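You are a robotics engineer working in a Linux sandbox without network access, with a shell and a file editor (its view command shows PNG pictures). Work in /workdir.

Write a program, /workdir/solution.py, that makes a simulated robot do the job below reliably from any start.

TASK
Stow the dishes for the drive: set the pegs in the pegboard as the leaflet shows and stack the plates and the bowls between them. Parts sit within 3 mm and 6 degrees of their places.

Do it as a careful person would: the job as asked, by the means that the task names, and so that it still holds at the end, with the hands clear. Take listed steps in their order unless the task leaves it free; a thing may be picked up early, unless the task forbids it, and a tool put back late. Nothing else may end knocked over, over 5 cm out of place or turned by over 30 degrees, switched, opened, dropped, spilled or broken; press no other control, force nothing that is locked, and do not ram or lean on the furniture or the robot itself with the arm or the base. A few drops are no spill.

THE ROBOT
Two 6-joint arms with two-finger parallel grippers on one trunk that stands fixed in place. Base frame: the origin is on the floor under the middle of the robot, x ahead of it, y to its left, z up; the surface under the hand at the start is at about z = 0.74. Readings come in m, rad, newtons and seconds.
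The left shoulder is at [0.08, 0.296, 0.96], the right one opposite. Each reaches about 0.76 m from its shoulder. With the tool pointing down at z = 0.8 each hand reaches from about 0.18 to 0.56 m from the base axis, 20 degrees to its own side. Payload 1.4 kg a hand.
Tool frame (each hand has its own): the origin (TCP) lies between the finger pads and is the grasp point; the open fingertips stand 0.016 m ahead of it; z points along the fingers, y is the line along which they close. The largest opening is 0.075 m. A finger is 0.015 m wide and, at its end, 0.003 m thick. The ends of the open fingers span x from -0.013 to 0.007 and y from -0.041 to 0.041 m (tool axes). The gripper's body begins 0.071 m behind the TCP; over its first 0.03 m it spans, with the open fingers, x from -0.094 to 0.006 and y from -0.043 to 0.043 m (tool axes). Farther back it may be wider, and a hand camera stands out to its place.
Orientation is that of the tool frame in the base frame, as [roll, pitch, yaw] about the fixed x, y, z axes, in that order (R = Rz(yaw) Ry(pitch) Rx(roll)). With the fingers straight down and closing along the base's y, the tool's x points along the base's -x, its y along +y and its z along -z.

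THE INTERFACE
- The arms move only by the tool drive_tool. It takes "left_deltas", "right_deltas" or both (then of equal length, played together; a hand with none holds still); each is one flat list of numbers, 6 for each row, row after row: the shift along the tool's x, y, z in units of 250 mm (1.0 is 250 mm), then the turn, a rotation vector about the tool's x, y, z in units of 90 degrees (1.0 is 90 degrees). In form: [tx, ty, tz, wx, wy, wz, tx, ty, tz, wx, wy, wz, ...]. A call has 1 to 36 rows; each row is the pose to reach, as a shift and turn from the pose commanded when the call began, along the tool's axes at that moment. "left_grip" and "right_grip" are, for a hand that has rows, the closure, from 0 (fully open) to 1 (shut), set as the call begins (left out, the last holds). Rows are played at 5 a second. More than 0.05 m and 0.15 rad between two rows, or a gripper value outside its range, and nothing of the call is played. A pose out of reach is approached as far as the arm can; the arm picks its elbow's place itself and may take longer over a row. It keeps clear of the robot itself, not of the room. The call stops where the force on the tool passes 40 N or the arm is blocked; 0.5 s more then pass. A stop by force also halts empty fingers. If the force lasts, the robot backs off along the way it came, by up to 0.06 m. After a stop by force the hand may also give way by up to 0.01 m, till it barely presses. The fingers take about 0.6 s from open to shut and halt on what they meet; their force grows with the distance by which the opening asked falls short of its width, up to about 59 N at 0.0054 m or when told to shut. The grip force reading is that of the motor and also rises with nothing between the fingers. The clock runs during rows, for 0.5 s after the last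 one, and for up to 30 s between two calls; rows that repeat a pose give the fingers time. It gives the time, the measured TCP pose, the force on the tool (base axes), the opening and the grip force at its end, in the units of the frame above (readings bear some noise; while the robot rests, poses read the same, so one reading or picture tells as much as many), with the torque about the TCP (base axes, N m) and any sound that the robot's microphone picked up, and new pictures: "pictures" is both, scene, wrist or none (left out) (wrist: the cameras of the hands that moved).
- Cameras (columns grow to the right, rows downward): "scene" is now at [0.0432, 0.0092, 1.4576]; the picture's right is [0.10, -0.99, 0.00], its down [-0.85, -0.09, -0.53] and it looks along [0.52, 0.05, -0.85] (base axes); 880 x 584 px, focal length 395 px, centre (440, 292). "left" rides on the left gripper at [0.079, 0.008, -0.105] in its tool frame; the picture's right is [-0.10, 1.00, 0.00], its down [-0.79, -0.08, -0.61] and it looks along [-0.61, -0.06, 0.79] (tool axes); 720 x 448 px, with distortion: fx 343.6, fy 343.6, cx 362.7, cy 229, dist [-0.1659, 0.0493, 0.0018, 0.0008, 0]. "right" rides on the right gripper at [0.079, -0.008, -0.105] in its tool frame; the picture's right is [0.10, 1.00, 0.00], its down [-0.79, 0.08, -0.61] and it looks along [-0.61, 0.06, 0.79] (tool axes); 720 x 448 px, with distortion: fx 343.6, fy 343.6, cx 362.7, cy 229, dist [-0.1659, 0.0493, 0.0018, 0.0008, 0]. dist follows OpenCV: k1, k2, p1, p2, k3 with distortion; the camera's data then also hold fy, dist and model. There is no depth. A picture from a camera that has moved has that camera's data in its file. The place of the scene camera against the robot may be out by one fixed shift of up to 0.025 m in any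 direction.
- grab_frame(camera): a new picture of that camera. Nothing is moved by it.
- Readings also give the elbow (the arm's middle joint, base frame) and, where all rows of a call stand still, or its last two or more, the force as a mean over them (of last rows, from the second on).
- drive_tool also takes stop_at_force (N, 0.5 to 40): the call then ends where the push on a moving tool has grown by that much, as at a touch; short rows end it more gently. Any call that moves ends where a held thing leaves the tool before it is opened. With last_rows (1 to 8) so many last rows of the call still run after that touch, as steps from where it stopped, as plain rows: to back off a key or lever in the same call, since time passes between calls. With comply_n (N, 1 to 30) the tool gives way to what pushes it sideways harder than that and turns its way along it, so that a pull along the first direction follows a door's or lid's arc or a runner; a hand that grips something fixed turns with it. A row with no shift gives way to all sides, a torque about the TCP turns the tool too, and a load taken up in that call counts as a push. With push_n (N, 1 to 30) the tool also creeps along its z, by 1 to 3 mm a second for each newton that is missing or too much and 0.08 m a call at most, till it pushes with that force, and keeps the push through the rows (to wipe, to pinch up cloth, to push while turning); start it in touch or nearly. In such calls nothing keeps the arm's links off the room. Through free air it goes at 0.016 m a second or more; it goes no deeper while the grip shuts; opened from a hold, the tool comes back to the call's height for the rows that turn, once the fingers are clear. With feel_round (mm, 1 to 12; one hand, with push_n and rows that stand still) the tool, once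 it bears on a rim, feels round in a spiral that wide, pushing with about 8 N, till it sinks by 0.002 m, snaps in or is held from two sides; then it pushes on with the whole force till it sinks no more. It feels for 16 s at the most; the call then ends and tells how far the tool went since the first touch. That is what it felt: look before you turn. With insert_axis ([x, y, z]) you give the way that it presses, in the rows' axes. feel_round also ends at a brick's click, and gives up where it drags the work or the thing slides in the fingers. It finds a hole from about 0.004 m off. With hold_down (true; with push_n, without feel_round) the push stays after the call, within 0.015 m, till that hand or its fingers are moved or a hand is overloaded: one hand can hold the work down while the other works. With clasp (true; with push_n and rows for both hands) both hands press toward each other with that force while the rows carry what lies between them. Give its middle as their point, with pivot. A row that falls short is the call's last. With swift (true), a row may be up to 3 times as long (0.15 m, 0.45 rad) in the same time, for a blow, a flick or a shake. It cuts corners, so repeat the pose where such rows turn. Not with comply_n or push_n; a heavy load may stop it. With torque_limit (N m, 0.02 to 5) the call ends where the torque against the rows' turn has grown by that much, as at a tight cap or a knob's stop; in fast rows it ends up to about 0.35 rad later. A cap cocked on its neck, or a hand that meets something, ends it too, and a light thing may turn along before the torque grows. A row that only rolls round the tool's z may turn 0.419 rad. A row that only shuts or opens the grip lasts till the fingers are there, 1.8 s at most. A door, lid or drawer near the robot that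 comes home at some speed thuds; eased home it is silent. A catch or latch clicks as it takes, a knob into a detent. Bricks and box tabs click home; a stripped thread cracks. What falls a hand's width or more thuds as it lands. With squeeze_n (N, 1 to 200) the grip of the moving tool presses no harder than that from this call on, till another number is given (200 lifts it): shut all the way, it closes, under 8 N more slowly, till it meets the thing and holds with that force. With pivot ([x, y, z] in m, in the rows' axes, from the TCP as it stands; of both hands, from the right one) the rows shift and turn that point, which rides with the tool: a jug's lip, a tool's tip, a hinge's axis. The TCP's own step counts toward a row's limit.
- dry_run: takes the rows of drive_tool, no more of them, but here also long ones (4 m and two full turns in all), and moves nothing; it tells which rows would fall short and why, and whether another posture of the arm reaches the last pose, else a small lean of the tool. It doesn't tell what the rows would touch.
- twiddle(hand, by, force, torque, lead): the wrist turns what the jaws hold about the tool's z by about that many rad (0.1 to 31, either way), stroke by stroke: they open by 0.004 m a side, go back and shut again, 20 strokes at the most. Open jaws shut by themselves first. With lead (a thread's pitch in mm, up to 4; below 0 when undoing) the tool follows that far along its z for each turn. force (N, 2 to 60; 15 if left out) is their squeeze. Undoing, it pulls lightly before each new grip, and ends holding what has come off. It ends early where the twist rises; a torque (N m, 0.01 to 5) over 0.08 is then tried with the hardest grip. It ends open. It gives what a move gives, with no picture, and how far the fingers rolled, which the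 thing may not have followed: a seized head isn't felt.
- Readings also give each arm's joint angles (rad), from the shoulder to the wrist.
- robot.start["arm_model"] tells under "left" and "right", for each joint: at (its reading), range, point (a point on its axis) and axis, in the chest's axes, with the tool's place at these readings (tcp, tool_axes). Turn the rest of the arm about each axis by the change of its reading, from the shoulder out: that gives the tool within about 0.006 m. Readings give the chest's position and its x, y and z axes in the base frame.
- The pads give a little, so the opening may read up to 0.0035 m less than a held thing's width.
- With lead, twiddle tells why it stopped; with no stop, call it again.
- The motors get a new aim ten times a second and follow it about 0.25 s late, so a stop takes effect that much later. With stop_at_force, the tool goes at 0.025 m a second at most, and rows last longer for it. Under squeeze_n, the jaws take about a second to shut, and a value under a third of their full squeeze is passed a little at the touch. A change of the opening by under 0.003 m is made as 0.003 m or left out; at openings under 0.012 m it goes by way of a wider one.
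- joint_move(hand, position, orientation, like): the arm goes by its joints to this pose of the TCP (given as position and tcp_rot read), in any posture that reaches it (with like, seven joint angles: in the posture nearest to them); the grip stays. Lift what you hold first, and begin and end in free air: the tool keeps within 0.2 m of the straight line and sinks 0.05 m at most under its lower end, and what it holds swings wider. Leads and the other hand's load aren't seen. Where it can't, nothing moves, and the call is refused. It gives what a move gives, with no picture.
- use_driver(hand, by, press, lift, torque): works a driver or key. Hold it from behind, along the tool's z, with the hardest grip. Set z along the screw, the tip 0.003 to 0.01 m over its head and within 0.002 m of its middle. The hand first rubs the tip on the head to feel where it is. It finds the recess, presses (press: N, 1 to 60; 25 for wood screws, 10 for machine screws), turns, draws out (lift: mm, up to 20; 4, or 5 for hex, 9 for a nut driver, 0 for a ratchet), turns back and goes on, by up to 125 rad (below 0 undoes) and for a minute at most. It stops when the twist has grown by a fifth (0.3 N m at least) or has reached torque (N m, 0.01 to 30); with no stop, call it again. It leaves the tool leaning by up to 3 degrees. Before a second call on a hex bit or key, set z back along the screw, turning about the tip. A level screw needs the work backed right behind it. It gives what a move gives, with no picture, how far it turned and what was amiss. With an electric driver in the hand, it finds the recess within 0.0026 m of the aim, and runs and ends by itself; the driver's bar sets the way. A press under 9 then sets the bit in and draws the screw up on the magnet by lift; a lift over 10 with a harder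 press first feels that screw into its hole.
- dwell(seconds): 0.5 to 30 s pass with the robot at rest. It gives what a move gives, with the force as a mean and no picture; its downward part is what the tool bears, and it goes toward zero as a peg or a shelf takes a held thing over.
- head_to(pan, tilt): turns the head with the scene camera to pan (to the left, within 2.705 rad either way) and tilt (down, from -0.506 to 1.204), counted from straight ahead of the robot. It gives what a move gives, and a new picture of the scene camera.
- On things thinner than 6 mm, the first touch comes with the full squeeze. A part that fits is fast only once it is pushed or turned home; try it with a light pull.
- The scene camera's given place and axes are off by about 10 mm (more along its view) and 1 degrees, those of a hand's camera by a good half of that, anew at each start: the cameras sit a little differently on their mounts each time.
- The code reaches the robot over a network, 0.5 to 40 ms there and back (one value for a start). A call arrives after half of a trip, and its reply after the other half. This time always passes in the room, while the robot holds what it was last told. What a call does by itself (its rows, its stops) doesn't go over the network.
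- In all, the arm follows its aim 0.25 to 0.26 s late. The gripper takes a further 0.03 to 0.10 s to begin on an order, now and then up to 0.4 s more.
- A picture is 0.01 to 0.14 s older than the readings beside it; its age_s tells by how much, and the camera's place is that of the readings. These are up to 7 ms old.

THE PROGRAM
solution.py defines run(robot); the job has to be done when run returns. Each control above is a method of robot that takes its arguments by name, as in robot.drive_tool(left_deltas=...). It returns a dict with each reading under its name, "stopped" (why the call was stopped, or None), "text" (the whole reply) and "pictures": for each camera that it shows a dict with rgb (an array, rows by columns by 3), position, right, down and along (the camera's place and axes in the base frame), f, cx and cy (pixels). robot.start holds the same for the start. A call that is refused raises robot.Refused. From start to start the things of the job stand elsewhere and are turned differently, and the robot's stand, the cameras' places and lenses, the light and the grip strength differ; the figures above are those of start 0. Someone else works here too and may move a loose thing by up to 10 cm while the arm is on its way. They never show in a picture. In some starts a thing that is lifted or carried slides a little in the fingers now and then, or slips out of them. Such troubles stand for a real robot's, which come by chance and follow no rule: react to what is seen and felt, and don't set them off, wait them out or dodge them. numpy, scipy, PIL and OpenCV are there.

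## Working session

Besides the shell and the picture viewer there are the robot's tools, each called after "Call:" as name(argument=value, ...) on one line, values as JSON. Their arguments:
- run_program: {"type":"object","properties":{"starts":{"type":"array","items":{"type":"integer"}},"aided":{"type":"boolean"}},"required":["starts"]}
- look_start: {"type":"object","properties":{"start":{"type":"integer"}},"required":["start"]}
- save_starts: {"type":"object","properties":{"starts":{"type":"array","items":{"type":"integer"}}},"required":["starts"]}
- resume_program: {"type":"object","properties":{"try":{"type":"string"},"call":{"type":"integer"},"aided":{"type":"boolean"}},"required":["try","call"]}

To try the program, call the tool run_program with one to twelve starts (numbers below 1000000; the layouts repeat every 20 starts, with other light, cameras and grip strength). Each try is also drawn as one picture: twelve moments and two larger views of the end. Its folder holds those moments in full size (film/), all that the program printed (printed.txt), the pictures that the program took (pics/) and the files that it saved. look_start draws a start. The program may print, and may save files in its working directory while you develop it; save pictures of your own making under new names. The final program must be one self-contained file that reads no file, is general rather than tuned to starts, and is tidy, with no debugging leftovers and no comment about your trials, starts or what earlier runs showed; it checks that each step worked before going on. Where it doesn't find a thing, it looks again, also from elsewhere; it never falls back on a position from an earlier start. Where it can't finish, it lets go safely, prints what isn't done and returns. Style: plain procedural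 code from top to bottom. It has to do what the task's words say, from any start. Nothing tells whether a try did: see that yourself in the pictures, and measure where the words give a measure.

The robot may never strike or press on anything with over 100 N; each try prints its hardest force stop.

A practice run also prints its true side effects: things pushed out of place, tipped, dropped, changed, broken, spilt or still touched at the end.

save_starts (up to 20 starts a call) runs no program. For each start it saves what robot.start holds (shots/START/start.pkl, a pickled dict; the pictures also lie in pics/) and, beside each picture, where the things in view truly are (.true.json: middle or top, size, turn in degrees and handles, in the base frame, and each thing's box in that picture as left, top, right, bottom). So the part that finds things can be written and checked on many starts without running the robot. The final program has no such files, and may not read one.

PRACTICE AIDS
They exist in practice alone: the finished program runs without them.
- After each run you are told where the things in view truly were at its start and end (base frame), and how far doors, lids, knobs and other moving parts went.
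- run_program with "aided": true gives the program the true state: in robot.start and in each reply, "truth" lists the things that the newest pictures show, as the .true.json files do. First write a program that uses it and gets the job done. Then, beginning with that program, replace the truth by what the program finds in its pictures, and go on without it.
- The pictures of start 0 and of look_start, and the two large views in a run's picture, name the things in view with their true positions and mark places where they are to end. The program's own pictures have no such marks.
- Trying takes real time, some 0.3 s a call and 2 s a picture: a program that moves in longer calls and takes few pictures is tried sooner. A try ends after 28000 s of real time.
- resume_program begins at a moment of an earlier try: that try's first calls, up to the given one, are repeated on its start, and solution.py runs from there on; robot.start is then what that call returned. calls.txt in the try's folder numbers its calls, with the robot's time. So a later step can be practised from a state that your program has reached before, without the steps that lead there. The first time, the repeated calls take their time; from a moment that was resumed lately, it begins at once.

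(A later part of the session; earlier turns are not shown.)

```bash
cd /workdir; cat src/20_cameras.py src/25_board.py src/30_shapes.py
```

```text
# ---------------------------------------------------------------- cameras

def camera_pose(picture):
    return frame(picture["position"], tidy_rotation(np.c_[picture["right"], picture["down"], picture["along"]]))


def make_view(picture, pose, gains, grip=None):
    lens = np.array([[picture["f"], 0, picture["cx"]], [0, picture.get("fy", picture["f"]), picture["cy"]], [0, 0, 1]])
    rgb = cv2.GaussianBlur((picture["rgb"] * gains).astype(np.float32), (0, 0), 0.6)
    bend = np.array(picture.get("dist", np.zeros(5)), float)
    return {"rgb": rgb, "classes": classify(rgb), "lens": lens, "bend": bend, "pose": pose, "grip": grip}


def hand_view(arm):
    picture = arm["robot"].grab_frame(camera=arm["name"])["pictures"][arm["name"]]
    tool = tool_pose(arm)
    return make_view(picture, tool @ nudge(arm["errors"][6:12]) @ arm["mount"], arm["gains"], tool if arm["held"] else None)


def project(view, points):
    """Pixels of points; those behind the camera land far outside the picture."""
    local = apply(invert(view["pose"]), points)
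    flat = local[..., :2] / np.maximum(local[..., 2:], 1e-3)
    x, y = np.moveaxis(np.clip(flat, -5, 5), -1, 0)
    k1, k2, p1, p2, k3 = view["bend"]
    r2 = x * x + y * y
    gain = 1 + r2 * (k1 + r2 * (k2 + r2 * k3))
    u = x * gain + 2 * p1 * x * y + p2 * (r2 + 2 * x * x)
    v = y * gain + 2 * p2 * x * y + p1 * (r2 + 2 * y * y)
    return np.stack([u, v], -1) * np.diag(view["lens"])[:2] + view["lens"][:2, 2]


def rays(view, pixels):
    pixels = np.asarray(pixels, float).reshape(-1, 1, 2)
    flat = cv2.undistortPointsIter(pixels, view["lens"], view["bend"], None, None, (cv2.TERM_CRITERIA_COUNT, 20, 0))
    return np.c_[flat[:, 0], np.ones(len(flat))] @ view["pose"][:3, :3].T


def on_plane(view, pixels, plane):
    """Where the pixels' rays meet the x-y plane of a frame, in that frame."""
    eye, directions = apply(invert(plane), view["pose"][:3, 3]), rays(view, pixels) @ plane[:3, :3]
    return eye + directions * eye[2] / np.maximum(-directions[:, 2:], 1e-3)


def in_picture(view, pixels, margin=3):
    height, width = view["rgb"].shape[:2]
    return np.all((pixels >= margin) & (pixels <= [width - 1 - margin, height - 1 - margin]), axis=-1)


def sample(image, pixels):
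    """Interpolated values of an image at an array of pixels."""
    grid = np.asarray(pixels, np.float32).reshape(-1, pixels.shape[-2], 2)
    values = cv2.remap(image, grid[..., 0], grid[..., 1], cv2.INTER_LINEAR, borderMode=cv2.BORDER_REPLICATE)
    return values.reshape(pixels.shape[:-1] + image.shape[2:])


def classify(rgb):
    """The colour class of white-balanced pixels."""
    red, green, blue = np.moveaxis(rgb + 1, -1, 0)
    warm, yellow = np.log(red / green), np.log(green / blue)
    lush = yellow - 1.6 * warm
    tests = [(warm < -0.25) & (green > 22), (warm > 0.55) & (red > 85), (warm > 0.22) & (lush < -0.1) & (red < 125),
             (warm > 0.13) & (yellow > 0.28) & (red > 70), (lush > 0.11) & (green > 40), red < 88, warm < 0.2]
    return np.select(tests, [TEAL, ORANGE, BROWN, WOOD, TABLE, DARK, WHITE], OTHER).astype(np.uint8)


def classes_at(view, points):
    """The colour classes in which points show; OTHER outside the picture."""
    pixels = project(view, points)
    inside = in_picture(view, pixels)
    columns, rows = np.moveaxis(np.round(pixels * inside[..., None]).astype(int), -1, 0)
    return np.where(inside, view["classes"][rows, columns], OTHER)


# ---------------------------------------------------------------- the board

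def hole_places(nodes):
    nodes = np.asarray(nodes, float)
    return np.concatenate([(nodes - [(ROWS - 1) / 2, (COLUMNS - 1) / 2]) * PITCH, 0 * nodes[..., :1]], -1)


def nearest_nodes(points):
    exact = points[:, :2] / PITCH + [(ROWS - 1) / 2, (COLUMNS - 1) / 2]
    return np.round(exact), np.linalg.norm(exact - np.round(exact), axis=1) * PITCH


def wooden(rgb):
    """Which colours could be the board's, in light or in shade."""
    red, green, blue = np.moveaxis(rgb, -1, 0)
    return (red > np.maximum(1.35 * blue, 38)) & (np.abs(green / (red + 1) - 0.775) < 0.175)


def find_holes(view, board):
    """Pixels of the dark spots in wood that would be as large as a hole if they lay at the board's height."""
    rgb = view["rgb"]
    span = 41 if view["pose"][2, 3] < 1.25 else 11
    ratio = rgb[..., 0] / np.maximum(cv2.morphologyEx(rgb[..., 0], cv2.MORPH_CLOSE, np.ones((span, span))), 1)
    _, labels, boxes, _ = cv2.connectedComponentsWithStats((ratio < (0.55 if span > 11 else 0.8)).astype(np.uint8))
    wood, spots = wooden(rgb), []
    for label, (x, y, width, height, area) in enumerate(boxes):
        corners = np.array([[x, y], [x + width - 1, y + height - 1]])
        if area < 3 or max(width, height) > span or not in_picture(view, corners, 3).all():
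            continue
        window = np.s_[y - 3:y + height + 3, x - 3:x + width + 3]
        spot = (labels[window] == label).astype(np.uint8)
        near = cv2.dilate(spot, np.ones((3, 3))) > 0
        ring = (cv2.dilate(spot, np.ones((7, 7))) > 0) & ~near
        if wood[window][ring].mean() < 0.93:
            continue
        red = rgb[window][..., 0]
        darkness = np.clip((0.85 - red / np.median(red[ring])) / 0.4, 0, 1) * near
        moments = cv2.moments(darkness.astype(np.float32))
        if moments["m00"] > 1.5:
            spots.append([x - 3 + moments["m10"] / moments["m00"], y - 3 + moments["m01"] / moments["m00"], moments["m00"]])
    if not spots:
        return np.zeros((0, 2))
    spots = np.array(spots)
    middle, across, along = (on_plane(view, spots[:, :2] + step, board) for step in ([0, 0], [1, 0], [0, 1]))
    size = np.sqrt(spots[:, 2] * np.abs(np.cross(across - middle, along - middle)[:, 2]) / np.pi) / HOLE_RADIUS
    return spots[(size > (0.7 if span > 11 else 0.4)) & (size < 1.35), :2]


def fit_holes(view, pixels, nodes, prior, spread):
    """The board's pose near a prior that best explains the holes, and each hole's error in pixels."""
    def misses(x):
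        return project(view, apply(prior @ nudge(x * spread), hole_places(nodes))) - pixels
    x = least_squares(lambda x: np.r_[misses(x).ravel() / 0.3, x], np.zeros(6), loss="soft_l1", max_nfev=30).x
    return prior @ nudge(x * spread), np.linalg.norm(misses(x), axis=1)


def grow_lattice(view, pixels, seed, board, spread):
    """Match holes to an endless grid, outward from one of them."""
    points = on_plane(view, pixels, board)
    board = board @ frame(points[seed] - hole_places(nearest_nodes(points)[0][seed]))
    pose, distance = board, np.linalg.norm(points - points[seed], axis=1)
    for reach, slack in ((1.6, 0.012), (3.0, 0.01), (9.0, 0.008), (9.0, 0.003)):
        nodes, off = nearest_nodes(on_plane(view, pixels, pose))
        used = (distance < reach * PITCH) & (off < slack)
        if used.sum() < 3:
            return pose, nodes[:0], np.inf
        pose, errors = fit_holes(view, pixels[used], nodes[used], board, spread)
    return pose, nodes[used], np.median(errors)


def find_board(view, board, doubt=0.003, tilt_doubt=0.008):
    """The board's pose as this view shows it and the number of holes that vouch for it, or None."""
    pixels = find_holes(view, board)
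    if len(pixels) < 4:
        return None, 0
    points = on_plane(view, pixels, board)
    steps = (points[:, None] - points[None]) @ [1, 1j, 0]
    neighbours = np.abs(np.abs(steps) / PITCH - 1) < 0.2
    if neighbours.sum() >= 12:
        twist = np.angle(np.sum(steps[neighbours] ** 4)) / 4
        board = board @ nudge([0, 0, 0, 0, 0, twist * (abs(twist) > 0.05)])
    spread = np.array([doubt, doubt, 0.4 * tilt_doubt, tilt_doubt, tilt_doubt, 3 * doubt])
    seeds = np.argsort(-neighbours.sum(1), kind="stable")[:6:2]
    pose, nodes, error = max((grow_lattice(view, pixels, seed, board, spread) for seed in seeds), key=lambda fit: len(fit[1]))
    if len(nodes) < 4 or error > 0.6:
        return None, 0
    inside = hole_places(np.mgrid[:ROWS, :COLUMNS].reshape(2, -1).T)
    beside = hole_places([(row, column) for row in range(ROWS) for column in (-1.2, COLUMNS + 0.2)]
                         + [(row, column) for row in (-1.4, ROWS + 0.2) for column in range(COLUMNS)])
    choices = []
    for shift in np.mgrid[-9:10, -9:10].reshape(2, -1).T:
        count = np.all((nodes >= shift) & (nodes < shift + [ROWS, COLUMNS]), axis=1).sum()
        if count < 0.5 * len(nodes):
            continue
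        option = pose @ frame(np.r_[shift * PITCH, 0])
        astray = np.sum(classes_at(view, apply(option, inside)) == TABLE) + np.sum(classes_at(view, apply(option, beside)) == WOOD)
        choices.append((count - astray - 30 * np.linalg.norm(option[:2, 3] - board[:2, 3]), count, option))
    if not choices:
        return None, 0
    _, count, pose = max(choices, key=lambda choice: choice[0])
    return pose, count


def level(pose, height):
    return frame([pose[0, 3], pose[1, 3], height], turn(heading(pose) * UP))


def white_balance(view, board):
    """The gains that give the board's wood its usual colour."""
    pixels = project(view, apply(board, hole_places(np.mgrid[:ROWS - 1, :COLUMNS - 1].reshape(2, -1).T + 0.5)))
    colours = sample(view["rgb"], pixels)[in_picture(view, pixels)]
    return WOOD_RGB / np.median(colours[colours[:, 0] > 0.7 * np.percentile(colours[:, 0], 80)], axis=0)


def node_pose(board, node):
    return board @ frame(hole_places(node))


# ---------------------------------------------------------------- pegs and dishes in pictures

def peg_body(kind):
    length = PEG_LENGTH[kind]
    return np.r_[circle(PEG_RADIUS), circle(PEG_RADIUS, length - 0.007), circle(0.0086, length - 0.0031), circle(0.005, length)]


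def across(view, pose, points, reach):
    """Pixels of closed lines on a body, their outward normals, and the picture's colours along them."""
    pixels = project(view, apply(pose, points))
    normals = unit((np.roll(pixels, -1, -2) - np.roll(pixels, 1, -2)) @ [[0, -1], [1, 0]])
    normals *= np.sign(np.sum(normals * (pixels - pixels.mean(-2, keepdims=True)), axis=(-2, -1), keepdims=True))
    pixels, normals, steps = pixels.reshape(-1, 2), normals.reshape(-1, 2), np.arange(-2 * reach, 2 * reach + 1) / 2
    return pixels, normals, steps, sample(view["rgb"], pixels[:, None] + steps[:, None] * normals[:, None])


def best_steps(score, steps):
    """Where each row of scores peaks, finer than a step, and how high."""
    rows, best = np.arange(len(score)), np.clip(score.argmax(1), 1, len(steps) - 2)
    before, peak, after = (score[rows, best + k] for k in (-1, 0, 1))
    return steps[best] + np.clip(0.25 * (after - before) / np.maximum(2 * peak - before - after, 1e-6), -0.5, 0.5), peak


def trace_peg(view, pose, kind, reach):
    """Points on a peg's outline, the normals there, the edges that the picture shows for them and their weights."""
    body = peg_body(kind)
    local = apply(invert(view["pose"]) @ pose, body)
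    flat = (local[:, :2] / local[:, 2:]).astype(np.float32)
    hull = cv2.convexHull(flat, returnPoints=False)[:, 0]
    hull = np.r_[hull, hull[0]]
    run = np.r_[0, np.cumsum(np.linalg.norm(np.diff(flat[hull], axis=0), axis=1))]
    points = np.transpose([np.interp(np.arange(120) * run[-1] / 120, run, axis) for axis in body[hull].T])
    pixels, normals, steps, colours = across(view, pose, points, reach + 4)
    classes = classify(cv2.blur(colours, (3, 3)))
    hidden, dim = np.zeros(len(points), bool), np.full((len(points), 1), kind == "short")
    if view["grip"] is not None:
        # The pads cover a held peg's sides, and its head mirrors the dark fingers.
        _, aside, ahead = apply(invert(view["grip"]) @ pose, points).T
        hidden = (ahead < FINGERTIP[2] + 0.006) & (np.abs(aside) > 0.007)
        dim |= points[:, 2:] > PEG_LENGTH[kind] - 0.008
    own = ((classes == COLOUR[kind]) | dim & np.isin(classes, (DARK, BROWN))).astype(float)
    rise = colours[:, 9:-7] - colours[:, 7:-9]
    change = np.where(dim, 0.6 * rise.sum(2), np.linalg.norm(rise, axis=2))
    inside, outside = (own[:, :-16] + own[:, 3:-13]) / 2, (own[:, 13:-3] + own[:, 16:]) / 2
    steps = steps[8:-8]
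    gate = cv2.blur(inside * (1 - np.where(dim, 0.4, 0.8) * outside), (7, 1)) * np.exp(-0.5 * (steps / reach) ** 2)
    rows, best = np.arange(len(gate)), (change * gate).argmax(1)
    near = np.abs(steps - steps[best, None]) <= 1.5
    light = colours ** 2
    offsets = best_steps(np.linalg.norm(light[:, 9:-7] - light[:, 7:-9], axis=2) * near, steps)[0]
    weights = np.clip(change[rows, best] / 20, 0, 1) * (gate[rows, best] > 0.3) * in_picture(view, pixels) * ~hidden
    return points, normals, pixels + offsets[:, None] * normals, weights


def trace_rim(view, pose, kind, reach):
    """As trace_peg, for the white line round a dish."""
    points = circle(DISH[kind]["radius"], count=120)
    pixels, normals, steps, colours = across(view, pose, points, reach + 6)
    blue, own = colours.min(2), cv2.dilate((classify(colours) == COLOUR[kind]).astype(np.uint8), np.ones((1, 5)))
    ridge = cv2.blur(blue, (3, 1))[:, 12:-12] - np.maximum(blue[:, 4:-20], blue[:, 20:-4])
    steps = steps[12:-12]
    gate = np.maximum(own[:, 3:-21], 0.7 * own[:, 21:-3]) * np.exp(-0.5 * (steps / reach) ** 2)
    rows, best = np.arange(len(gate)), (ridge * gate).argmax(1)
    crest = np.clip(blue[:, 12:-12] - (blue[rows, best + 12] - 0.6 * ridge[rows, best])[:, None], 1e-6, None)
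    crest *= np.abs(steps - steps[best, None]) <= 3
    offsets = crest @ steps / crest.sum(1)
    weights = np.clip((ridge * (gate > 0))[rows, best] / 30, 0, 1) * in_picture(view, pixels)
    return points, normals, pixels + offsets[:, None] * normals, weights


def trace_board(view, pose, _, reach):
    """As trace_peg, for the board's holes and for its stripe, which is taken in pieces."""
    holes = hole_places(np.mgrid[:ROWS, :COLUMNS].reshape(2, -1).T)[:, None] + circle(HOLE_RADIUS, count=12)
    piece = np.array([(x, way * y, 0) for x, way in zip(STRIPE_EDGES, (1, -1)) for y in np.linspace(-0.02, 0.02, 6)])
    lines = np.r_[holes, [piece + [0, y, 0] for y in np.linspace(-0.12, 0.12, 7)]]
    pixels, normals, steps, colours = across(view, pose, lines, reach + 3)
    green, steps = colours[..., 1] + 3, steps[6:-6]
    contrast = np.log(green[:, 10:-2] / green[:, 2:-10]) * wooden(colours[:, 12:])
    rows, best = np.arange(len(green)), (contrast * np.exp(-0.5 * (steps / reach) ** 2)).argmax(1)
    near = np.abs(steps - steps[best, None]) <= 2
    offsets = best_steps((green[:, 7:-5] - green[:, 5:-7]) * near, steps)[0]
    weights = (np.clip(contrast[rows, best] / 0.4 - 0.5, 0, 1) * in_picture(view, pixels)).reshape(-1, 12)
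    weights[len(holes):, [0, 5, 6, 11]] = 0
    weights *= weights.sum(1, keepdims=True) > 5
    return lines.reshape(-1, 3), normals, pixels + offsets[:, None] * normals, weights.ravel()


def fit_body(view, kind, start, prior, spread, reaches=(8, 4, 2, 2)):
    """Refine a body's pose from its edges. Returns the pose and the share of its outline that agrees."""
    trace = trace_peg if kind in PEG_LENGTH else trace_rim if kind in DISH else trace_board
    pose = start
    for reach in reaches:
        points, normals, edges, weights = trace(view, pose, kind, reach)

        def misses(pose):
            return np.sum((project(view, apply(pose, points)) - edges) * normals, axis=1)

        for softness in (1.0, 0.5, 0.25):
            miss, off = misses(pose), pose_error(invert(prior) @ pose, np.eye(4))
            slopes = np.transpose([misses(prior @ nudge(off + 1e-5 * step)) - miss for step in np.eye(6)]) / 1e-5 * spread
            trust = weights / (1 + (miss / (softness * reach)) ** 2) ** 2
            step = np.linalg.solve(slopes.T @ (trust[:, None] * slopes) + np.eye(6), -slopes.T @ (trust * miss) - off / spread)
            pose = prior @ nudge(off + step * spread)
    return pose, np.mean((np.abs(misses(pose)) < 1) & (weights > 0.25))


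def track_board(view, board):
    """The board's pose where it is known to within some millimetres, from however little of it shows."""
    spread = np.array([0.003, 0.003, 0.001, 0.004, 0.004, 0.005])
    starts = [board] + [board @ frame(shift) for shift in circle(0.005, count=6)]
    return max((fit_body(view, "board", start, board, spread, (6, 3, 2)) for start in starts), key=lambda fit: fit[1])[0]


def peg_scores(view, kind, feet, axes):
    """How well pegs with these shoulders and axes would fill patches of their colour, and no more."""
    feet, axes = np.broadcast_arrays(feet[:, None], axes[..., None, :])
    sight = unit(feet + 0.02 * axes - view["pose"][:3, 3])
    side = unit(np.cross(axes, sight))
    along = np.cross(sight, side)

    def share(marks):
        run, wide, beyond = np.array(marks).T[..., None]
        points = feet + (0.003 + run * (PEG_LENGTH[kind] - 0.011)) * axes + PEG_RADIUS * (wide * side + beyond * along)
        return np.mean(classes_at(view, points) == COLOUR[kind], axis=1)

    runs = np.linspace(0, 1, 4)
    inside = [(run, wide, 0) for run in runs for wide in (-0.6, 0, 0.6)] + 3 * [(0, 0, -0.45), (1, 0, 0.55)]
    outside = [(run, wide, 0) for run in runs for wide in (-1.45, 1.45)] + 3 * [(0, 0, -1.4), (1, 0, 1.45)]
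    return share(inside) - share(outside)


def dish_scores(view, kind, centres):
    """How well level dishes with their rims round these centres would fill patches of their colour, and no more."""
    def share(*radii):
        ring = np.concatenate([circle(radius * DISH[kind]["radius"], count=16) for radius in radii])
        return np.mean(classes_at(view, centres[:, None] + ring) == COLOUR[kind], axis=1)
    return share(0.4, 0.7, 0.88) - share(1.12, 1.3)


def find_upright(view, kind, middle, reach):
    """Poses of the upright things of a kind within reach of a point at their own height, the likeliest first."""
    step = 0.002 if kind in PEG_LENGTH else 0.004
    places = middle + np.mgrid[-reach[0]:reach[0]:step, -reach[1]:reach[1]:step, :1].reshape(3, -1).T
    if kind in PEG_LENGTH:
        places = places[classes_at(view, places + PEG_LENGTH[kind] / 2 * UP) == COLOUR[kind]]
        scores, width = peg_scores(view, kind, places, UP), 2 * PEG_RADIUS
    else:
        places = places[np.any(classes_at(view, places[:, None] + circle(0.025, count=4)) == COLOUR[kind], axis=1)]
        scores, width = dish_scores(view, kind, places), 1.5 * DISH[kind]["radius"]
    found, reaches = [], (8, 4, 2, 2) if view["pose"][2, 3] < 1.25 else (3, 2, 1)
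    while len(scores) and scores.max() > 0.4 and len(found) < 12:
        distance = np.linalg.norm(places - places[scores.argmax()], axis=1)
        guess = frame(places[(distance < width / 3) & (scores > scores.max() - 0.05)].mean(0))
        pose, agreement = fit_body(view, kind, guess, guess, np.array([0.01, 0.01, 0.002, 0.01, 0.01, 1e-4]), reaches)
        found.append((scores.max() + agreement, agreement, pose))
        scores[distance < width] = 0
    return [pose for _, agreement, pose in sorted(found, key=lambda find: -find[0]) if agreement > 0.35]
```

```bash
cd /workdir; cat src/40_plan.py src/50_travel.py src/55_survey.py
```

```text
# ---------------------------------------------------------------- planning

def hand_points(*openings):
    """The hand as balls (x, y, z, radius) in the tool frame, with the fingers at each of the openings."""
    balls = [(*HAND_CAMERA, 0.024), (0.05, 0, -0.117, 0.018), (0.01, 0, -0.117, 0.02)]
    balls += [(-0.044, 0, z, 0.04) for z in (-0.11, -0.14, -0.17, -0.2)]
    balls += [(x, y, z, 0.006) for x in np.linspace(-0.09, 0.003, 6) for y in np.linspace(-0.048, 0.048, 6) for z in (-0.072, -0.1)]
    for z in (0.016, 0.008, 0.0, -0.01, -0.02, -0.03, -0.04, -0.055):
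        edge = np.interp(-z, [-0.016, 0.04, 0.055], [-0.008, -0.06, -0.094])
        thickness = np.interp(-z, [-0.016, 0.005, 0.015, 0.055], [0.003, 0.006, 0.01, 0.025])
        sides = [opening / 2 for opening in openings] + [max(openings) / 2 + thickness]
        balls += [(x, way * side, z, 0) for way in (-1, 1) for side in sides for x in np.linspace(edge, 0.005, int(2 + (0.005 - edge) / 0.014))]
    return np.array(balls)


def thing_points(kind):
    """A peg or a dish as balls in its own frame."""
    if kind in PEG_LENGTH:
        return np.array([(0, 0, z, PEG_RADIUS) for z in np.linspace(0, PEG_LENGTH[kind] - PEG_RADIUS, 5)])
    dish = DISH[kind]
    foot = dish["radius"] - (dish["height"] - 0.008) * np.tan(WALL_SLOPE)
    points = np.r_[circle(dish["radius"], 0, 24), circle(foot, -dish["height"], 24), circle(foot / 2, -dish["height"], 8)]
    return np.c_[points, np.zeros(len(points))]


def stack_spot(kind, layer):
    return hole_places(STACK_NODE[kind]) + (DISH[kind]["height"] + layer * DISH[kind]["nesting"]) * UP


def stack_pose(kit, kind, layer):
    return kit["board"] @ frame(stack_spot(kind, layer))


def standing(kit):
    """All that stands about, as things with a kind and a pose."""
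    things = kit["loose"] + [{"kind": kind, "pose": node_pose(kit["board"], node)} for node, kind in kit["pegs"].items()]
    return things + [{"kind": kind, "pose": stack_pose(kit, kind, count - 1)} for kind, count in kit["stacked"].items() if count]


def obstacles(things):
    """Things as upright cylinders (x, y, radius, top)."""
    cylinders = [(0, 0, 0, 0)]
    for thing in things:
        kind, pose = thing["kind"], thing["pose"]
        if kind in PEG_LENGTH:
            ends = apply(pose, [[0, 0, 0.005], [0, 0, PEG_LENGTH[kind] - 0.014]])
            cylinders += [(x, y, PEG_RADIUS, z + PEG_RADIUS) for x, y, z in ends]
        else:
            cylinders.append((*pose[:2, 3], DISH[kind]["radius"], pose[2, 3] + DISH[kind]["radius"] * np.sin(lean(pose))))
    return np.array(cylinders)


def clearance(pose, balls, cylinders):
    points = apply(pose, balls[:, :3])[:, None]
    beside = np.hypot(points[..., 0] - cylinders[:, 0], points[..., 1] - cylinders[:, 1]) - cylinders[:, 2]
    above = points[..., 2] - cylinders[:, 3]
    gaps = np.hypot(np.maximum(beside, 0), np.maximum(above, 0)) + np.minimum(np.maximum(beside, above), 0)
    return (gaps.min(1) - balls[:, 3]).min()


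def strain(arm, pose):
    """How awkward a pose of the tool is for the arm; infinite where it cannot take it."""
    wrist = apply(pose, [-0.044, 0, -0.166]) - arm_base(arm)
    axes = turn(-np.arctan2(wrist[1], wrist[0]) * UP) @ pose[:3, :3]
    dip, sway = np.arctan2(-axes[2, 2], axes[0, 2]), np.arcsin(axes[1, 2])
    roll = np.arctan2(axes[1, 0], axes[1, 1])
    out, rise = np.hypot(*wrist[:2]) - 0.02 - 0.074 * np.cos(dip), wrist[2] + 0.074 * np.sin(dip)
    stretch = np.hypot(out, rise)
    if stretch > 0.512 or abs(sway) > 1.2 or abs(roll) > 1.9 or out < 0.08:
        return np.inf
    bend = dip + np.arctan2(rise, out) - np.arccos(stretch / 0.516) + 0.24
    room = clearance(shifted(pose, -arm_base(arm)), np.array([[*HAND_CAMERA, 0.035]]), TRUNK)
    if abs(bend) > 1.43 or room < 0.012:
        return np.inf
    near_limits = np.maximum([(stretch - 0.445) / 0.018, (0.04 - room) / 0.012, (bend - 1.25) / 0.12, (abs(roll) - 1.6) / 0.2], 0)
    return near_limits @ near_limits + (sway / 0.5) ** 2 + (roll / 1.1) ** 2


def grips(kind):
    """Ways to hold a thing: its pose in the tool frame, the room needed by the hand and its camera's view, and a cost."""
    found, in_sight = [], np.zeros((0, 3))
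    if kind in PEG_LENGTH:
        opening, depth = (0.031, 0.017) if kind == "short" else (0.032, 0.023)
        in_sight = np.array([[-0.04, 0, 0.02], [0.04, 0, 0.02]])
        for tilt in np.radians(np.arange(5, 60, 5)):
            hand = hand_pose([0, 0, PEG_LENGTH[kind] - depth], 0, tilt) @ frame([0.001, 0, -0.011])
            found.append({"hold": invert(hand), "cost": ((tilt - 0.35) / 0.3) ** 2})
    else:
        opening = 0.034
        for side in (-1, 1):
            for tilt in np.radians([0, 10, 20, 30, 40]):
                wall = hand_pose([0, -side * DISH[kind]["radius"], 0], 0, 0, side * WALL_SLOPE)
                hand = wall @ frame([0.005, 0, 0.011], turn([0, -tilt, 0])) @ frame(-FINGERTIP * [1, 0, 1])
                found.append({"hold": invert(hand), "cost": ((tilt - 0.15) / 0.3) ** 2})
    for grip in found:
        view = np.c_[apply(grip["hold"], in_sight), np.full(len(in_sight), 0.012)]
        grip.update(kind=kind, opening=opening, balls=np.r_[hand_points(opening, 0.018 if kind in PEG_LENGTH else 0.008), view])
    return found


def best_hold(arm, kit, grip, place, cylinders):
    """The cheapest way for a grip to hold a thing at a place: the cost, and the thing's frame turned to suit it."""
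    best = np.inf, None
    for yaw in np.arange(0, 2 * np.pi, np.pi / 20):
        pose = place @ spin(yaw) @ invert(grip["hold"])
        cost = strain(arm, pose)
        if cost >= best[0]:
            continue
        points = apply(pose, grip["balls"][:, :3])
        gap = min(clearance(pose, grip["balls"], cylinders), (points[:, 2] - grip["balls"][:, 3]).min() - BOARD_Z + 0.008)
        outside = max(points[:, 0].max() - kit["bounds"][0], points[:, 1].max() - kit["bounds"][1], kit["bounds"][2] - points[:, 1].min(), 0)
        cost += (max(0.007 - gap, 0) / 0.004) ** 2 + (outside / 0.02) ** 2
        if gap > -0.004 and cost < best[0]:
            best = cost, place @ spin(yaw)
    return best


def ways_to_put(kit, arm, grip, places):
    """The best hold at each of the places, with those before it already filled."""
    things = [thing for thing in standing(kit) if all(apart(thing["pose"], place) > 0.01 for place in places)]
    things += [{"kind": grip["kind"], "pose": place} for place in places]
    return [best_hold(arm, kit, grip, place, obstacles(things[:p - len(places)])) for p, place in enumerate(places)]


def plan(kit, arms, kind, places):
    """Share the loose things of a kind among the places, and return the first transfer."""
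    things, ways = [thing for thing in kit["loose"] if thing["kind"] == kind], {}
    others = [obstacles(other for other in standing(kit) if other is not thing) for thing in things]
    for arm in arms:
        for grip in grips(kind):
            takes = [best_hold(arm, kit, grip, thing["pose"], cylinders) for thing, cylinders in zip(things, others)]
            for p, (put_cost, put) in enumerate(ways_to_put(kit, arm, grip, places)):
                for t, (take_cost, take) in enumerate(takes):
                    cost = min(grip["cost"] + take_cost + put_cost + 0.5 * arm["parked"], 100)
                    if (t, p) not in ways or cost < ways[t, p]["cost"]:
                        ways[t, p] = {"cost": cost, "arm": arm, "grip": grip, "thing": things[t], "take": take, "put": put, "index": p}
    orders = permutations(range(max(len(things), len(places))))
    shares = [[ways[t, p] for p, t in enumerate(order) if (t, p) in ways] for order in orders]
    share = [way for way in min(shares, key=lambda share: sum(way["cost"] for way in share)) if way["cost"] < 100]
    if not share:
        raise Trouble(f"no {NAME[kind]} was found within reach")
    return share[0]


def plan_put(kit, arm, places):
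    """Where and how to put the thing that the arm already holds."""
    options = [ways_to_put(kit, arm, arm["held"], [place])[0] for place in places]
    index = int(np.argmin([cost for cost, _ in options]))
    if options[index][1] is None:
        raise Trouble(f"the {NAME[arm['held']['kind']]} cannot be brought to its place")
    return {"arm": arm, "put": options[index][1], "index": index}


# ---------------------------------------------------------------- travel

def travel(kit, arm, goal, opening=None):
    """Rise, cross at the lowest height that clears everything, and come down to the goal."""
    start, balls, cylinders = tool_pose(arm), hand_points(max(arm["opening"], opening or 0)), obstacles(standing(kit))
    height = min(start[2, 3], goal[2, 3] + 0.05)
    if arm["held"]:
        load = thing_points(arm["held"]["kind"])
        balls = np.r_[balls, np.c_[apply(arm["held"]["hold"], load[:, :3]), load[:, 3]]]
    while True:
        ends = [shifted(pose, max(height - pose[2, 3], 0) * UP) for pose in (start, goal)]
        poses = [swing(arm, *ends, share) for share in np.linspace(0, 1, 20)]
        if height > 0.98 or all(clearance(pose, balls, cylinders) > 0.02 for pose in poses):
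            break
        height += 0.008
    move(arm, (ends[0], 0.012), (ends[1], 0.03), opening=opening)
    move(arm, (goal, 0.012), rest=3)


def park(kit, arm):
    """Draw the arm back to its own side, out of the other's way and out of the scene camera's view."""
    if not arm["parked"]:
        pose = tool_pose(arm)
        goal = hand_pose(arm_base(arm) * [1, 1, 0] + [0.12, 0.094 * arm["side"], 1.0], 0.65 * arm["side"], 0)
        move(arm, (shifted(pose, np.clip(0.92 - pose[2, 3], 0, 0.08) * UP), 0.02), (goal, 0.04))
        arm["parked"] = True


# ---------------------------------------------------------------- the survey

def scene_view(kit):
    picture = kit["robot"].grab_frame(camera="scene")["pictures"]["scene"]
    return make_view(picture, camera_pose(picture) @ kit["scene_fix"], kit["gains"])


def first_look(kit):
    """Find the board, and correct the scene camera's colours and its pose so that the board lies level on the table."""
    pan, tilt = kit["robot"].start["head pan, tilt"]
    for aside, down in ((0, 0), (0.3, -0.1), (-0.3, -0.1), (0, -0.3)):
        if aside or down:
            kit["robot"].head_to(pan=pan + aside, tilt=tilt + down)
        view = scene_view(kit)
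        seen, count = find_board(view, frame([0.55, 0.05, BOARD_Z]), 0.05, 0.02)
        if count >= 29:
            kit["board"] = level(seen, BOARD_Z)
            kit["scene_fix"] = invert(view["pose"]) @ kit["board"] @ invert(seen) @ view["pose"]
            kit["gains"] = white_balance(view, seen)
            return
    raise Trouble("the pegboard was not found")


def missing(kit, kind):
    if kind in PEG_LENGTH:
        return sum(node not in kit["pegs"] for node in PEG_NODES[kind])
    return DISH[kind]["count"] - kit["stacked"][kind]


def survey(kit):
    """Find the things that are not yet in their places."""
    view = scene_view(kit)
    seen, count = find_board(view, kit["board"], 0.01, 0.003)
    if count >= 8 and apart(seen, kit["board"]) > 0.006:
        kit["board"] = level(seen, BOARD_Z)
    kit["loose"] = []
    for kind in COLOUR:
        if kind in PEG_LENGTH:
            height, placed = HOLDER_Z, [node_pose(kit["board"], node) for node in kit["pegs"]]
        else:
            height, placed = TABLE_Z + DISH[kind]["height"], [stack_pose(kit, kind, 0)] * kit["stacked"][kind]
        found = find_upright(view, kind, np.r_[kit["board"][:2, 3] - [0.08, 0], height], (0.28, 0.52))
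        found = [pose for pose in found if all(apart(pose, other) > 0.025 for other in placed)]
        kit["loose"] += [{"kind": kind, "pose": pose} for pose in found[:missing(kit, kind)]]
    sides = [kit["board"][1, 3] + way for way in (0.25, -0.25)] + [thing["pose"][1, 3] for thing in kit["loose"]]
    kit["bounds"] = kit["board"][0, 3] + 0.18, max(sides) + 0.1, min(sides) - 0.06
```

```bash
cd /workdir; cat src/60_calibration.py src/70_steps.py src/80_run.py; cat mk.sh exp/trace.py exp/rec.py ed.py
```

```text
# ---------------------------------------------------------------- calibration

def fingertip_places(opening):
    return np.array([FINGERTIP * [1, side, 1] + [0, side * opening / 2, 0] for side in (-1, 1)])


def find_fingertips(arm, views):
    """Pixels of the two open fingertips: the ends of what is dark in all the views."""
    brightest = np.max([view["rgb"][..., 0] for view in views], axis=0)
    tips = []
    for guess in project({**views[0], "pose": arm["mount"]}, fingertip_places(FULL_OPENING)):
        left, top = np.round(guess).astype(int) - 36
        window = cv2.resize(brightest[top:top + 72, left:left + 72], None, fx=4, fy=4, interpolation=cv2.INTER_LINEAR)
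        dark, light = np.percentile(window, [3, 50])
        _, labels, boxes, _ = cv2.connectedComponentsWithStats((window < 0.6 * dark + 0.4 * light).astype(np.uint8))
        rows, columns = np.nonzero(labels == 1 + np.argmax(boxes[1:, 4]))
        end = rows < rows.min() + 12
        tips.append([left + (columns[end].mean() - 1.5) / 4, top + (rows.min() - 2) / 4])
    return np.array(tips)


def refit_arm(arm, view):
    """Fit the arm's errors to its sightings of the board and of its own fingertips. Returns the worst miss."""
    spread = np.r_[[0.03, 0.015, 0.015, 0.035, 0.03, 0.035], [0.005] * 3, [0.008] * 3, [0.01, 0.015, 0.03], [0.02, 0.02, 0.003]]

    def misses(errors):
        mount = nudge(errors[6:12]) @ arm["mount"]
        return np.array([pose_error(true_forward(arm, q, errors)[0] @ mount @ seen, board) * [1, 1, 1, 0.25, 0.25, 0.25]
                         for q, seen, board in arm["sightings"]])

    def residuals(x):
        tips = np.zeros(0)
        if arm["tips"] is not None:
            mount = nudge((x * spread)[6:12]) @ arm["mount"]
            tips = project({**view, "pose": mount}, fingertip_places(FULL_OPENING)) - arm["tips"]
        return np.r_[misses(x * spread).ravel() / 0.001, tips.ravel() / 0.7, x]

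    arm["errors"] = least_squares(residuals, arm["errors"] / spread, max_nfev=12).x * spread
    return np.linalg.norm(misses(arm["errors"]), axis=1).max()


def looking_pose(arm, target, height, yaw, tilt, roll=0.0):
    """A pose within reach from which the hand's camera sees the target above the fingers."""
    for more in np.arange(0, 0.8, 0.05):
        pose = hand_pose([0, 0, height], azimuth(arm, target) + yaw * arm["side"], tilt + more, roll * arm["side"])
        camera = pose @ arm["mount"]
        ray = camera[:3, :3] @ [0, -0.3, 1]
        pose = shifted(pose, target[:3, 3] - camera[:3, 3] - ray * (target[2, 3] - camera[2, 3]) / ray[2])
        if strain(arm, pose) < 3:
            break
    return pose


def calibrate(kit, arm):
    """Look at the board in several postures and fit the arm's errors to what the hand's camera sees."""
    board, views = kit["board"], []
    arm["sightings"] = []
    for posture in ((0.95, 0, 0.15, 0), (0.91, 0.8, 0.1, -0.2), (0.89, 0.1, 0.5, 0), (0.9, -0.8, 0.1, 0.2), (0.89, -0.2, -0.05, -0.25)):
        move(arm, (looking_pose(arm, board @ frame([0, 0.04 * arm["side"], 0]), *posture), 0.035), rest=6, opening=FULL_OPENING)
        view = hand_view(arm)
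        seen, count = find_board(view, board, 0.03, 0.05)
        views.append(view)
        if count >= 10:
            if not arm["sightings"]:
                arm["gains"] = arm["gains"] * white_balance(view, seen)
            arm["sightings"].append((arm["q"], invert(view["pose"]) @ seen, board))
            refit_arm(arm, view)
    arm["tips"] = find_fingertips(arm, views)
    if len(arm["sightings"]) < 3 or refit_arm(arm, view) > 0.008:
        raise Trouble(f"the {arm['name']} arm could not be calibrated")
    arm["calibrated"] = True


# ---------------------------------------------------------------- taking and placing

def pinched(hold):
    """A peg's pose in the hand, made to lie midway between the pads and along them."""
    return shifted(upright(hold, unit(hold[:3, 2] * [1, 0, 1])), [0, -hold[1, 3], 0])


def gripping(arm, kind):
    """Whether the shut fingers stand as far apart as the thing is thick."""
    return abs(arm["opening"] - 0.0185) < 0.003 if kind in PEG_LENGTH else 0.0005 < arm["opening"] < 0.006


def held_pose(arm, view):
    """Measure anew how the held thing sits in the hand, and return its pose. It may have slid between the pads."""
    held, tool = arm["held"], tool_pose(arm)
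    if not gripping(arm, held["kind"]):
        raise Trouble(f"the {NAME[held['kind']]} slipped from the fingers")
    if held["kind"] in PEG_LENGTH:
        spread, reaches = np.array([0.003, 0.0005, 0.003, 0.008, 0.03, 1e-4]), (6, 3, 2, 2)
    else:
        spread, reaches = np.array([0.004, 0.004, 0.004, 0.05, 0.05, 1e-4]), (14, 7, 4, 2, 2)

    def fit(hold):
        return *fit_body(view, held["kind"], tool @ hold, tool @ hold, spread, reaches), hold

    pose, agreement, hold = fit(held["taken"])
    if agreement < 0.42:
        slides = [nudge([x, 0, z, 0, pivot, 0]) for x in (-0.005, 0, 0.005) for z in (-0.005, 0, 0.005, 0.01) for pivot in np.linspace(-0.36, 0.36, 7)]
        slid = max((fit(slide @ hold) for slide in slides), key=lambda result: result[1] - 0.25 * lean(invert(pose) @ result[0]))
        if slid[1] > agreement + 0.06 + 0.25 * lean(invert(pose) @ slid[0]):
            pose, agreement, held["taken"] = slid
    if agreement < 0.25:
        raise Trouble(f"the {NAME[held['kind']]} is not seen in the hand")
    held["hold"] = invert(tool) @ pose
    return pose


def board_from(kit, arm, view):
    """The board's pose as this arm reckons places in its present posture."""
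    seen, count = find_board(view, arm["board"])
    if count >= 8 and apart(seen, kit["board"]) > 0.015:
        raise Trouble("the board is not where it was")
    arm["board"] = seen if count >= 8 else track_board(view, arm["board"])
    return arm["board"]


def take(kit, arm, way):
    """Find the thing with the hand's camera, grip it and lift it a little."""
    grip, kind, place = way["grip"], way["grip"]["kind"], way["take"]
    reach, rise = (0.016, 0.045) if kind in PEG_LENGTH else (0.04, 0.035)
    for _ in range(3):
        travel(kit, arm, shifted(place @ invert(grip["hold"]), rise * UP), grip["opening"])
        found = find_upright(hand_view(arm), kind, place[:3, 3], (reach, reach))
        if not found:
            raise Trouble(f"the {NAME[kind]} is not where it was")
        shift = found[0][:3, 3] - place[:3, 3]
        place = shifted(place, shift)
        if np.linalg.norm(shift) < 0.012:
            break
    goal = place @ invert(grip["hold"])
    move(arm, (shifted(goal, (rise - 0.01) * UP), 0.006), (goal, 0.007))
    settle(arm, np.zeros(3), goal[:3, 3], 0.0012)
    set_fingers(arm, 0.0)
    if not gripping(arm, kind):
        raise Trouble(f"the {NAME[kind]} was missed")
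    hold = invert(tool_pose(arm)) @ place
    hold = pinched(hold) if kind in PEG_LENGTH else hold
    arm["held"] = {**grip, "hold": hold, "taken": hold, "origin": place}
    kit["loose"] = [thing for thing in kit["loose"] if thing is not way["thing"]]
    move(arm, (shifted(tool_pose(arm), 0.02 * UP), 0.005), rest=0)


def over(arm, place, height, plumb=False):
    """The tool's pose from which a turn of the shoulder alone brings the held thing down to its place.

    With plumb the thing is straight above its place, and the wrist has to help.
    """
    hold = arm["held"]["hold"]
    q = inverse(arm, place @ invert(hold), arm["q"])[0]
    jacobian = point_jacobian(arm, hold[:3, 3], q)[1]
    if plumb:
        q[CREEPING] += np.linalg.solve(jacobian[:, CREEPING], height * UP)
    else:
        q[1] += height / jacobian[2, 1]
    return true_forward(arm, q)[0]


def sight(kit, arm, seat):
    """Take a picture, and return the poses of the held thing and of a seat that is given in the board's frame."""
    view = hand_view(arm)
    return held_pose(arm, view), board_from(kit, arm, view) @ seat


def line_up(kit, arm, seat, point, within, heights, clear=0.0):
    """Aim by sight, till a turn of the shoulder would lower a point of the held thing to where it is in a seat.

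    The point ends within the range of heights above that target, and wide corrections are made clear above it.
    Returns the point in the tool frame and its target.
    """
    for _ in range(8):
        thing, goal = sight(kit, arm, seat)
        tip, target = apply(arm["held"]["hold"], point), apply(goal, point)
        place, jacobian = point_jacobian(arm, tip)
        gap, arc = place - target, jacobian[:, 1] / jacobian[2, 1]
        miss = np.linalg.norm(gap - arc * gap[2])
        if lean(invert(goal) @ thing) > 0.06 or miss > 0.007:
            if clear and gap[2] < clear / 2:
                lower(arm, tip, target[2] + clear)
            move(arm, (over(arm, frame(goal[:3, 3], upright(thing, goal[:3, 2])[:3, :3]), clear), 0.004), rest=3)
        elif not heights[0] < gap[2] < heights[1]:
            settle(arm, tip, target + arc * np.mean(heights), 0.001)
        elif miss < within:
            break
        settle(arm, tip, target, 0.0005, hold_height=True)
    if miss > within + 0.003:
        raise Trouble(f"the {NAME[arm['held']['kind']]} could not be lined up")
    return tip, target


def let_go(arm):
    """Open the fingers and draw them off: upward from a peg, and along the wall from a dish."""
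    held = arm["held"]
    set_fingers(arm, held["opening"])
    arm["held"], pose = None, tool_pose(arm)
    pose = shifted(pose, 0.02 * (UP if held["kind"] in PEG_LENGTH else -pose[:3, 2]))
    move(arm, (pose, 0.005), (shifted(pose, 0.015 * UP), 0.01), rest=3)


def check_place(kit, arm, kind, spot):
    """Make sure that the thing just released sits upright at its spot of the board. Its distance is seen less well."""
    view = hand_view(arm)
    seat = board_from(kit, arm, view) @ frame(spot)
    pose, agreement = fit_body(view, kind, seat, seat, np.array([0.004, 0.004, 0.004, 0.07, 0.07, 1e-4]))
    off, ray = pose[:3, 3] - seat[:3, 3], unit(seat[:3, 3] - view["pose"][:3, 3])
    if agreement < 0.3 or np.linalg.norm(off - 0.5 * (off @ ray) * ray) > 0.0035 or lean(invert(seat) @ pose) > 0.09:
        raise Trouble(f"the {NAME[kind]} does not sit in its place")


def set_peg(kit, arm, place, node):
    """Peck with the pin until it goes into its hole, and push the peg home."""
    kind, hole, end = arm["held"]["kind"], hole_places(node), -PIN_LENGTH * UP
    travel(kit, arm, over(arm, shifted(place, -end), 0.016))
    for attempt in range(20):
        aside = 0.0004 * np.sqrt(max(attempt - 2, 0)) * turn(2.4 * attempt * UP)[0]
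        pin, mouth = line_up(kit, arm, frame(hole + aside - end), end, 0.0008, (0.002, 0.014), 0.016)
        if lower(arm, pin, mouth[2] - 0.008, tries=3, touching=True) < mouth[2] - 0.0035:
            settle(arm, pin, mouth + end - 0.003 * UP, 0.001, tries=1, touching=True)
        thing, seat = sight(kit, arm, frame(hole))
        if 0.002 < thing[2, 3] - seat[2, 3] < 0.008:
            press(arm, pin, -4 * UP)
            thing, seat = sight(kit, arm, frame(hole))
        if thing[2, 3] - seat[2, 3] < 0.003 and apart(thing, seat) < 0.004:
            break
        lower(arm, pin, seat[2, 3] + 0.008)
    else:
        raise Trouble(f"the {NAME[kind]} did not go into its hole")
    let_go(arm)
    check_place(kit, arm, kind, hole)
    kit["pegs"][node] = kind


def stack_dish(kit, arm, place):
    """Centre the dish between its pegs, lower it in stages and let it go.

    A dish that goes into another is let go just where the outer finger can still open over the lower rim.
    """
    kind = arm["held"]["kind"]
    spot, foot = stack_spot(kind, kit["stacked"][kind]), -DISH[kind]["height"] * UP
    last = 0.005 if kit["stacked"][kind] else 0.0
    first = max(PEG_LENGTH[DISH[kind]["pegs"]] + 0.02 - spot[2], 0.03)
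    travel(kit, arm, over(arm, place, first, plumb=True))
    held_pose(arm, hand_view(arm))
    move(arm, (over(arm, place, first, plumb=True), 0.004), rest=3)
    for height, within, slack in ((first, 0.003, 0.006), ((first + last) / 2, 0.002, 0.004)):
        seat = invert(kit["board"]) @ over(arm, place, height, plumb=True) @ arm["held"]["hold"]
        line_up(kit, arm, frame(spot + height * UP, seat[:3, :3]), np.zeros(3), within, (-slack, slack))
    tip, target = line_up(kit, arm, frame(spot + last * UP), foot, 0.0008, (-0.001, 0.004))
    if not last:
        lower(arm, tip, target[2] - 0.002, tries=2, touching=True)
    let_go(arm)
    check_place(kit, arm, kind, spot)
    kit["stacked"][kind] += 1


def transfer(kit, arms, kind):
    """Bring one thing of a kind to its place."""
    nodes = [node for node in PEG_NODES.get(kind, []) if node not in kit["pegs"]]
    places = [node_pose(kit["board"], node) for node in nodes] or [stack_pose(kit, kind, kit["stacked"][kind])]
    holders = [arm for arm in arms if arm["held"]]
    way = plan_put(kit, holders[0], places) if holders else plan(kit, arms, kind, places)
    arm = way["arm"]
    park(kit, arms[arm is arms[0]])
    if not holders:
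        take(kit, arm, way)
    arm["board"] = kit["board"]
    if nodes:
        set_peg(kit, arm, way["put"], nodes[way["index"]])
    else:
        stack_dish(kit, arm, way["put"])


# ---------------------------------------------------------------- the job

def recover(kit, arms):
    """Draw back, keeping hold of what is still in the fingers, and see where things are."""
    for arm in arms:
        if arm["held"] and not gripping(arm, arm["held"]["kind"]):
            arm["held"] = None
        if not arm["held"] and arm["opening"] < 0.025:
            set_fingers(arm, 0.034)
        park(kit, arm)
    survey(kit)


def work(kit, arms):
    troubles = 0
    for kind in COLOUR:
        while missing(kit, kind):
            try:
                transfer(kit, arms, kind)
            except Trouble as trouble:
                print("Trouble:", trouble)
                troubles += 1
                if troubles > 3:
                    raise
                recover(kit, arms)
    for arm in arms:
        park(kit, arm)
    survey(kit)


def run(robot):
    arms = [make_arm(robot, "left"), make_arm(robot, "right")]
    kit = {"robot": robot, "scene_fix": np.eye(4), "gains": np.ones(3), "loose": [], "pegs": {}, "stacked": dict.fromkeys(DISH, 0)}
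    for arm in arms:
        park(kit, arm)
    first_look(kit)
    survey(kit)
    for arm in arms[::-1]:
        park(kit, arms[arm is arms[0]])
        calibrate(kit, arm)
    work(kit, arms)
#!/bin/bash
cd /workdir; cat src/[0-8]*.py exp/trace.py "$@" exp/rec.py > solution.py; python3 -c "import ast;ast.parse(open('solution.py').read())"; python3 -m pyflakes solution.py 2>/dev/null | head


# ---- tracing
def mm(x): return np.round(1000 * np.asarray(x, float), 1).tolist()
def dg(x): return np.round(np.degrees(np.asarray(x, float)), 1).tolist()
def snap(x):
    if isinstance(x, dict): return {k: snap(v) for k, v in x.items() if k not in ('robot', 'rgb', 'classes', 'balls')}
    if isinstance(x, (list, tuple)): return [snap(v) for v in x]
    return x
def wrap(name, say=None, before=None, keep=False):
    f = globals()[name]
    def g(*a, **k):
        if before: print(REC.n, name, before(*a, **k))
        if keep: note(name, args=snap(a), kit=snap(KIT.get('kit')), arms=snap(KIT.get('arms')))
        r = f(*a, **k)
        if say: print(REC.n, '  ', name, say(r, *a, **k))
        return r
    globals()[name] = g
KIT = {'arms': []}
wrap('make_arm', say=lambda r, *a: KIT['arms'].append(r))
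wrap('first_look', before=lambda kit: KIT.update(kit=kit), say=lambda r, kit: (mm(kit['board'][:3, 3]), dg(heading(kit['board'])), kit['gains']))
wrap('survey', say=lambda r, kit: [(t['kind'][0], mm(t['pose'][:2, 3])) for t in kit['loose']], keep=True)
wrap('refit_arm', say=lambda r, arm, v: (len(arm['sightings']), mm(r)))
wrap('calibrate', say=lambda r, kit, arm: (arm['name'], mm(arm['errors']), arm['gains']))
wrap('transfer', before=lambda kit, arms, kind: '======== %s t=%.0f real=%.0f' % (kind, REC.clock, _time.time() - REC.t0), keep=True)
wrap('plan', say=lambda w, *a: (w['arm']['name'], round(float(w['cost']), 1), mm(w['take'][:3, 3]), mm(w['put'][:3, 3]), dg(np.arcsin((w['put'] @ invert(w['grip']['hold']))[2, 0]))))
wrap('hand_view', say=None, keep=True)
wrap('find_board', say=lambda r, v, b, *a: (int(r[1]), None if r[0] is None else (mm(pose_error(r[0], b)[:3]), dg(pose_error(r[0], b)[3:]))))
wrap('track_board', say=lambda r, v, b: (mm(pose_error(r, b)[:3]), dg(pose_error(r, b)[3:])))
wrap('recover', before=lambda *a: '', keep=True)
wrap('sight', say=lambda r, kit, arm, seat: ('thing', mm((invert(r[1]) @ r[0])[:3, 3]), 'axis', dg((invert(r[1]) @ r[0])[:2, 2]), 'hold', mm(arm['held']['hold'][:3, 3]), AG[0]))
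wrap('find_upright', say=lambda r, v, kind, m, reach: [mm(p[:3, 3] - m) for p in r[:2]] if reach[0] < .2 else len(r))
0 and wrap('held_pose', say=lambda r, arm, v: (mm(arm['held']['hold'][:3, 3]), 'axis', dg(r[:2, 2]), 'at', mm(r[:3, 3]), AG[0]))
AG = [0]
_fb = fit_body
def fit_body(v, kind, start, prior, *a):
    r = _fb(v, kind, start, prior, *a); AG[0] = round(float(r[1]), 2) if kind != 'board' and sys._getframe(2).f_code.co_name != '<genexpr>' else AG[0]
    if sys._getframe(1).f_code.co_name == 'check_place': print(REC.n, '   CHECK', mm((invert(prior) @ r[0])[:3, 3]), dg((invert(prior) @ r[0])[:2, 2]), AG[0])
    return r
import sys
def resid(arm, point, target):
    p, J = point_jacobian(arm, point); d = target - p
    return mm((d - J[:, 1] * d[2] / J[2, 1])[:2]), mm(d[2])
wrap('settle', before=lambda arm, point, target, *a, **k: resid(arm, point, target), say=lambda r, arm, point, target, *a, **k: resid(arm, point, target))
wrap('lower', say=lambda r, arm, point, h, **k: (mm(h), 'off', mm(r - h), mm(point_jacobian(arm, point)[0])))
wrap('set_fingers', say=lambda r, arm, o: (mm(arm['opening']), REC.last[arm['name'] + '_gripper_force']))
wrap('let_go', before=lambda arm, *a: mm((tool_pose(arm) @ arm['held']['hold'])[:3, 3]), keep=True)
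for _n in ('take', 'set_peg', 'stack_dish'): wrap(_n, keep=True)
main = run


# ---- development harness
import pickle, traceback, time as _time
np.set_printoptions(precision=4, suppress=True, linewidth=200)
NOTES = []
_out = open('trace.txt', 'w'); _print = print
def print(*a):
    _print(*a, file=_out, flush=True)
    t = ' '.join(map(str, a))
    if any(k in t for k in ('Trouble', 'Traceback', 'END', 'Error', 'TROUBLE', 'Not done', 'not done')): _print(t[-300:])
class Rec:
    def __init__(s, robot):
        s.r = robot; s.start = robot.start; s.Refused = robot.Refused; s.log = []; s.keep('start', {}, robot.start); s.n = 0; s.clock = 0; s.t0 = _time.time()
    def keep(s, name, kw, r):
        r = dict(r); r['pictures'] = {c: {k: v for k, v in p.items() if k != 'rgb'} | {'png': cv2.imencode('.png', np.asarray(p['rgb']), [cv2.IMWRITE_PNG_COMPRESSION, 1])[1]} for c, p in r.get('pictures', {}).items()}
        s.log.append((name, kw, r))
    def __getattr__(s, name):
        def f(**kw):
            t = _time.time(); r = getattr(s.r, name)(**kw); r['real'] = _time.time() - t; s.keep(name, kw, r); s.n += 1; s.last = r; s.clock = r.get('time_s', s.clock)
            if r.get('stopped') or 'sound' in r.get('text', '') or 'heard' in r.get('text', ''): print(s.n, '!!', r.get('stopped'), [l for l in r['text'].split(chr(10)) if 'sound' in l or 'heard' in l])
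            return r
        return f
def note(tag, **kw):
    NOTES.append((len(REC.log) - 1, tag, pickle.loads(pickle.dumps(kw))))
def bare(arm): return {k: v for k, v in arm.items() if k != 'robot'}
def truth(r, name): return [t for t in r['truth'] if t['name'] == name]
def run(robot):
    global REC
    REC = Rec(robot)
    try:
        main(REC)
    except Exception:
        print(traceback.format_exc()[-400:])
    finally:
        print('END t=%.0f real=%.0f' % (REC.clock, _time.time() - REC.t0)); pickle.dump((REC.log, NOTES), open('log.pkl', 'wb'))
def sub(f,a,b):
    f='src/'+[x for x in __import__('os').listdir('src') if x.startswith(f)][0]
    s=open(f).read();assert s.count(a)==1,(f,a,s.count(a));open(f,'w').write(s.replace(a,b))
def fn(f,name,new):
    """replace a whole top-level function"""
    import re
    f='src/'+[x for x in __import__('os').listdir('src') if x.startswith(f)][0]
    s=open(f).read();m=re.search(r'^def %s\(.*?(?=^\S|\Z)'%name,s,re.S|re.M);assert m,(f,name)
    m=re.compile(r'^def %s\([^\n]*\n(?:(?: [^\n]*)?\n)*'%name,re.M).search(s)
    open(f,'w').write(s[:m.start()]+(new.strip('\n')+'\n\n\n' if new else '')+s[m.end():])
```

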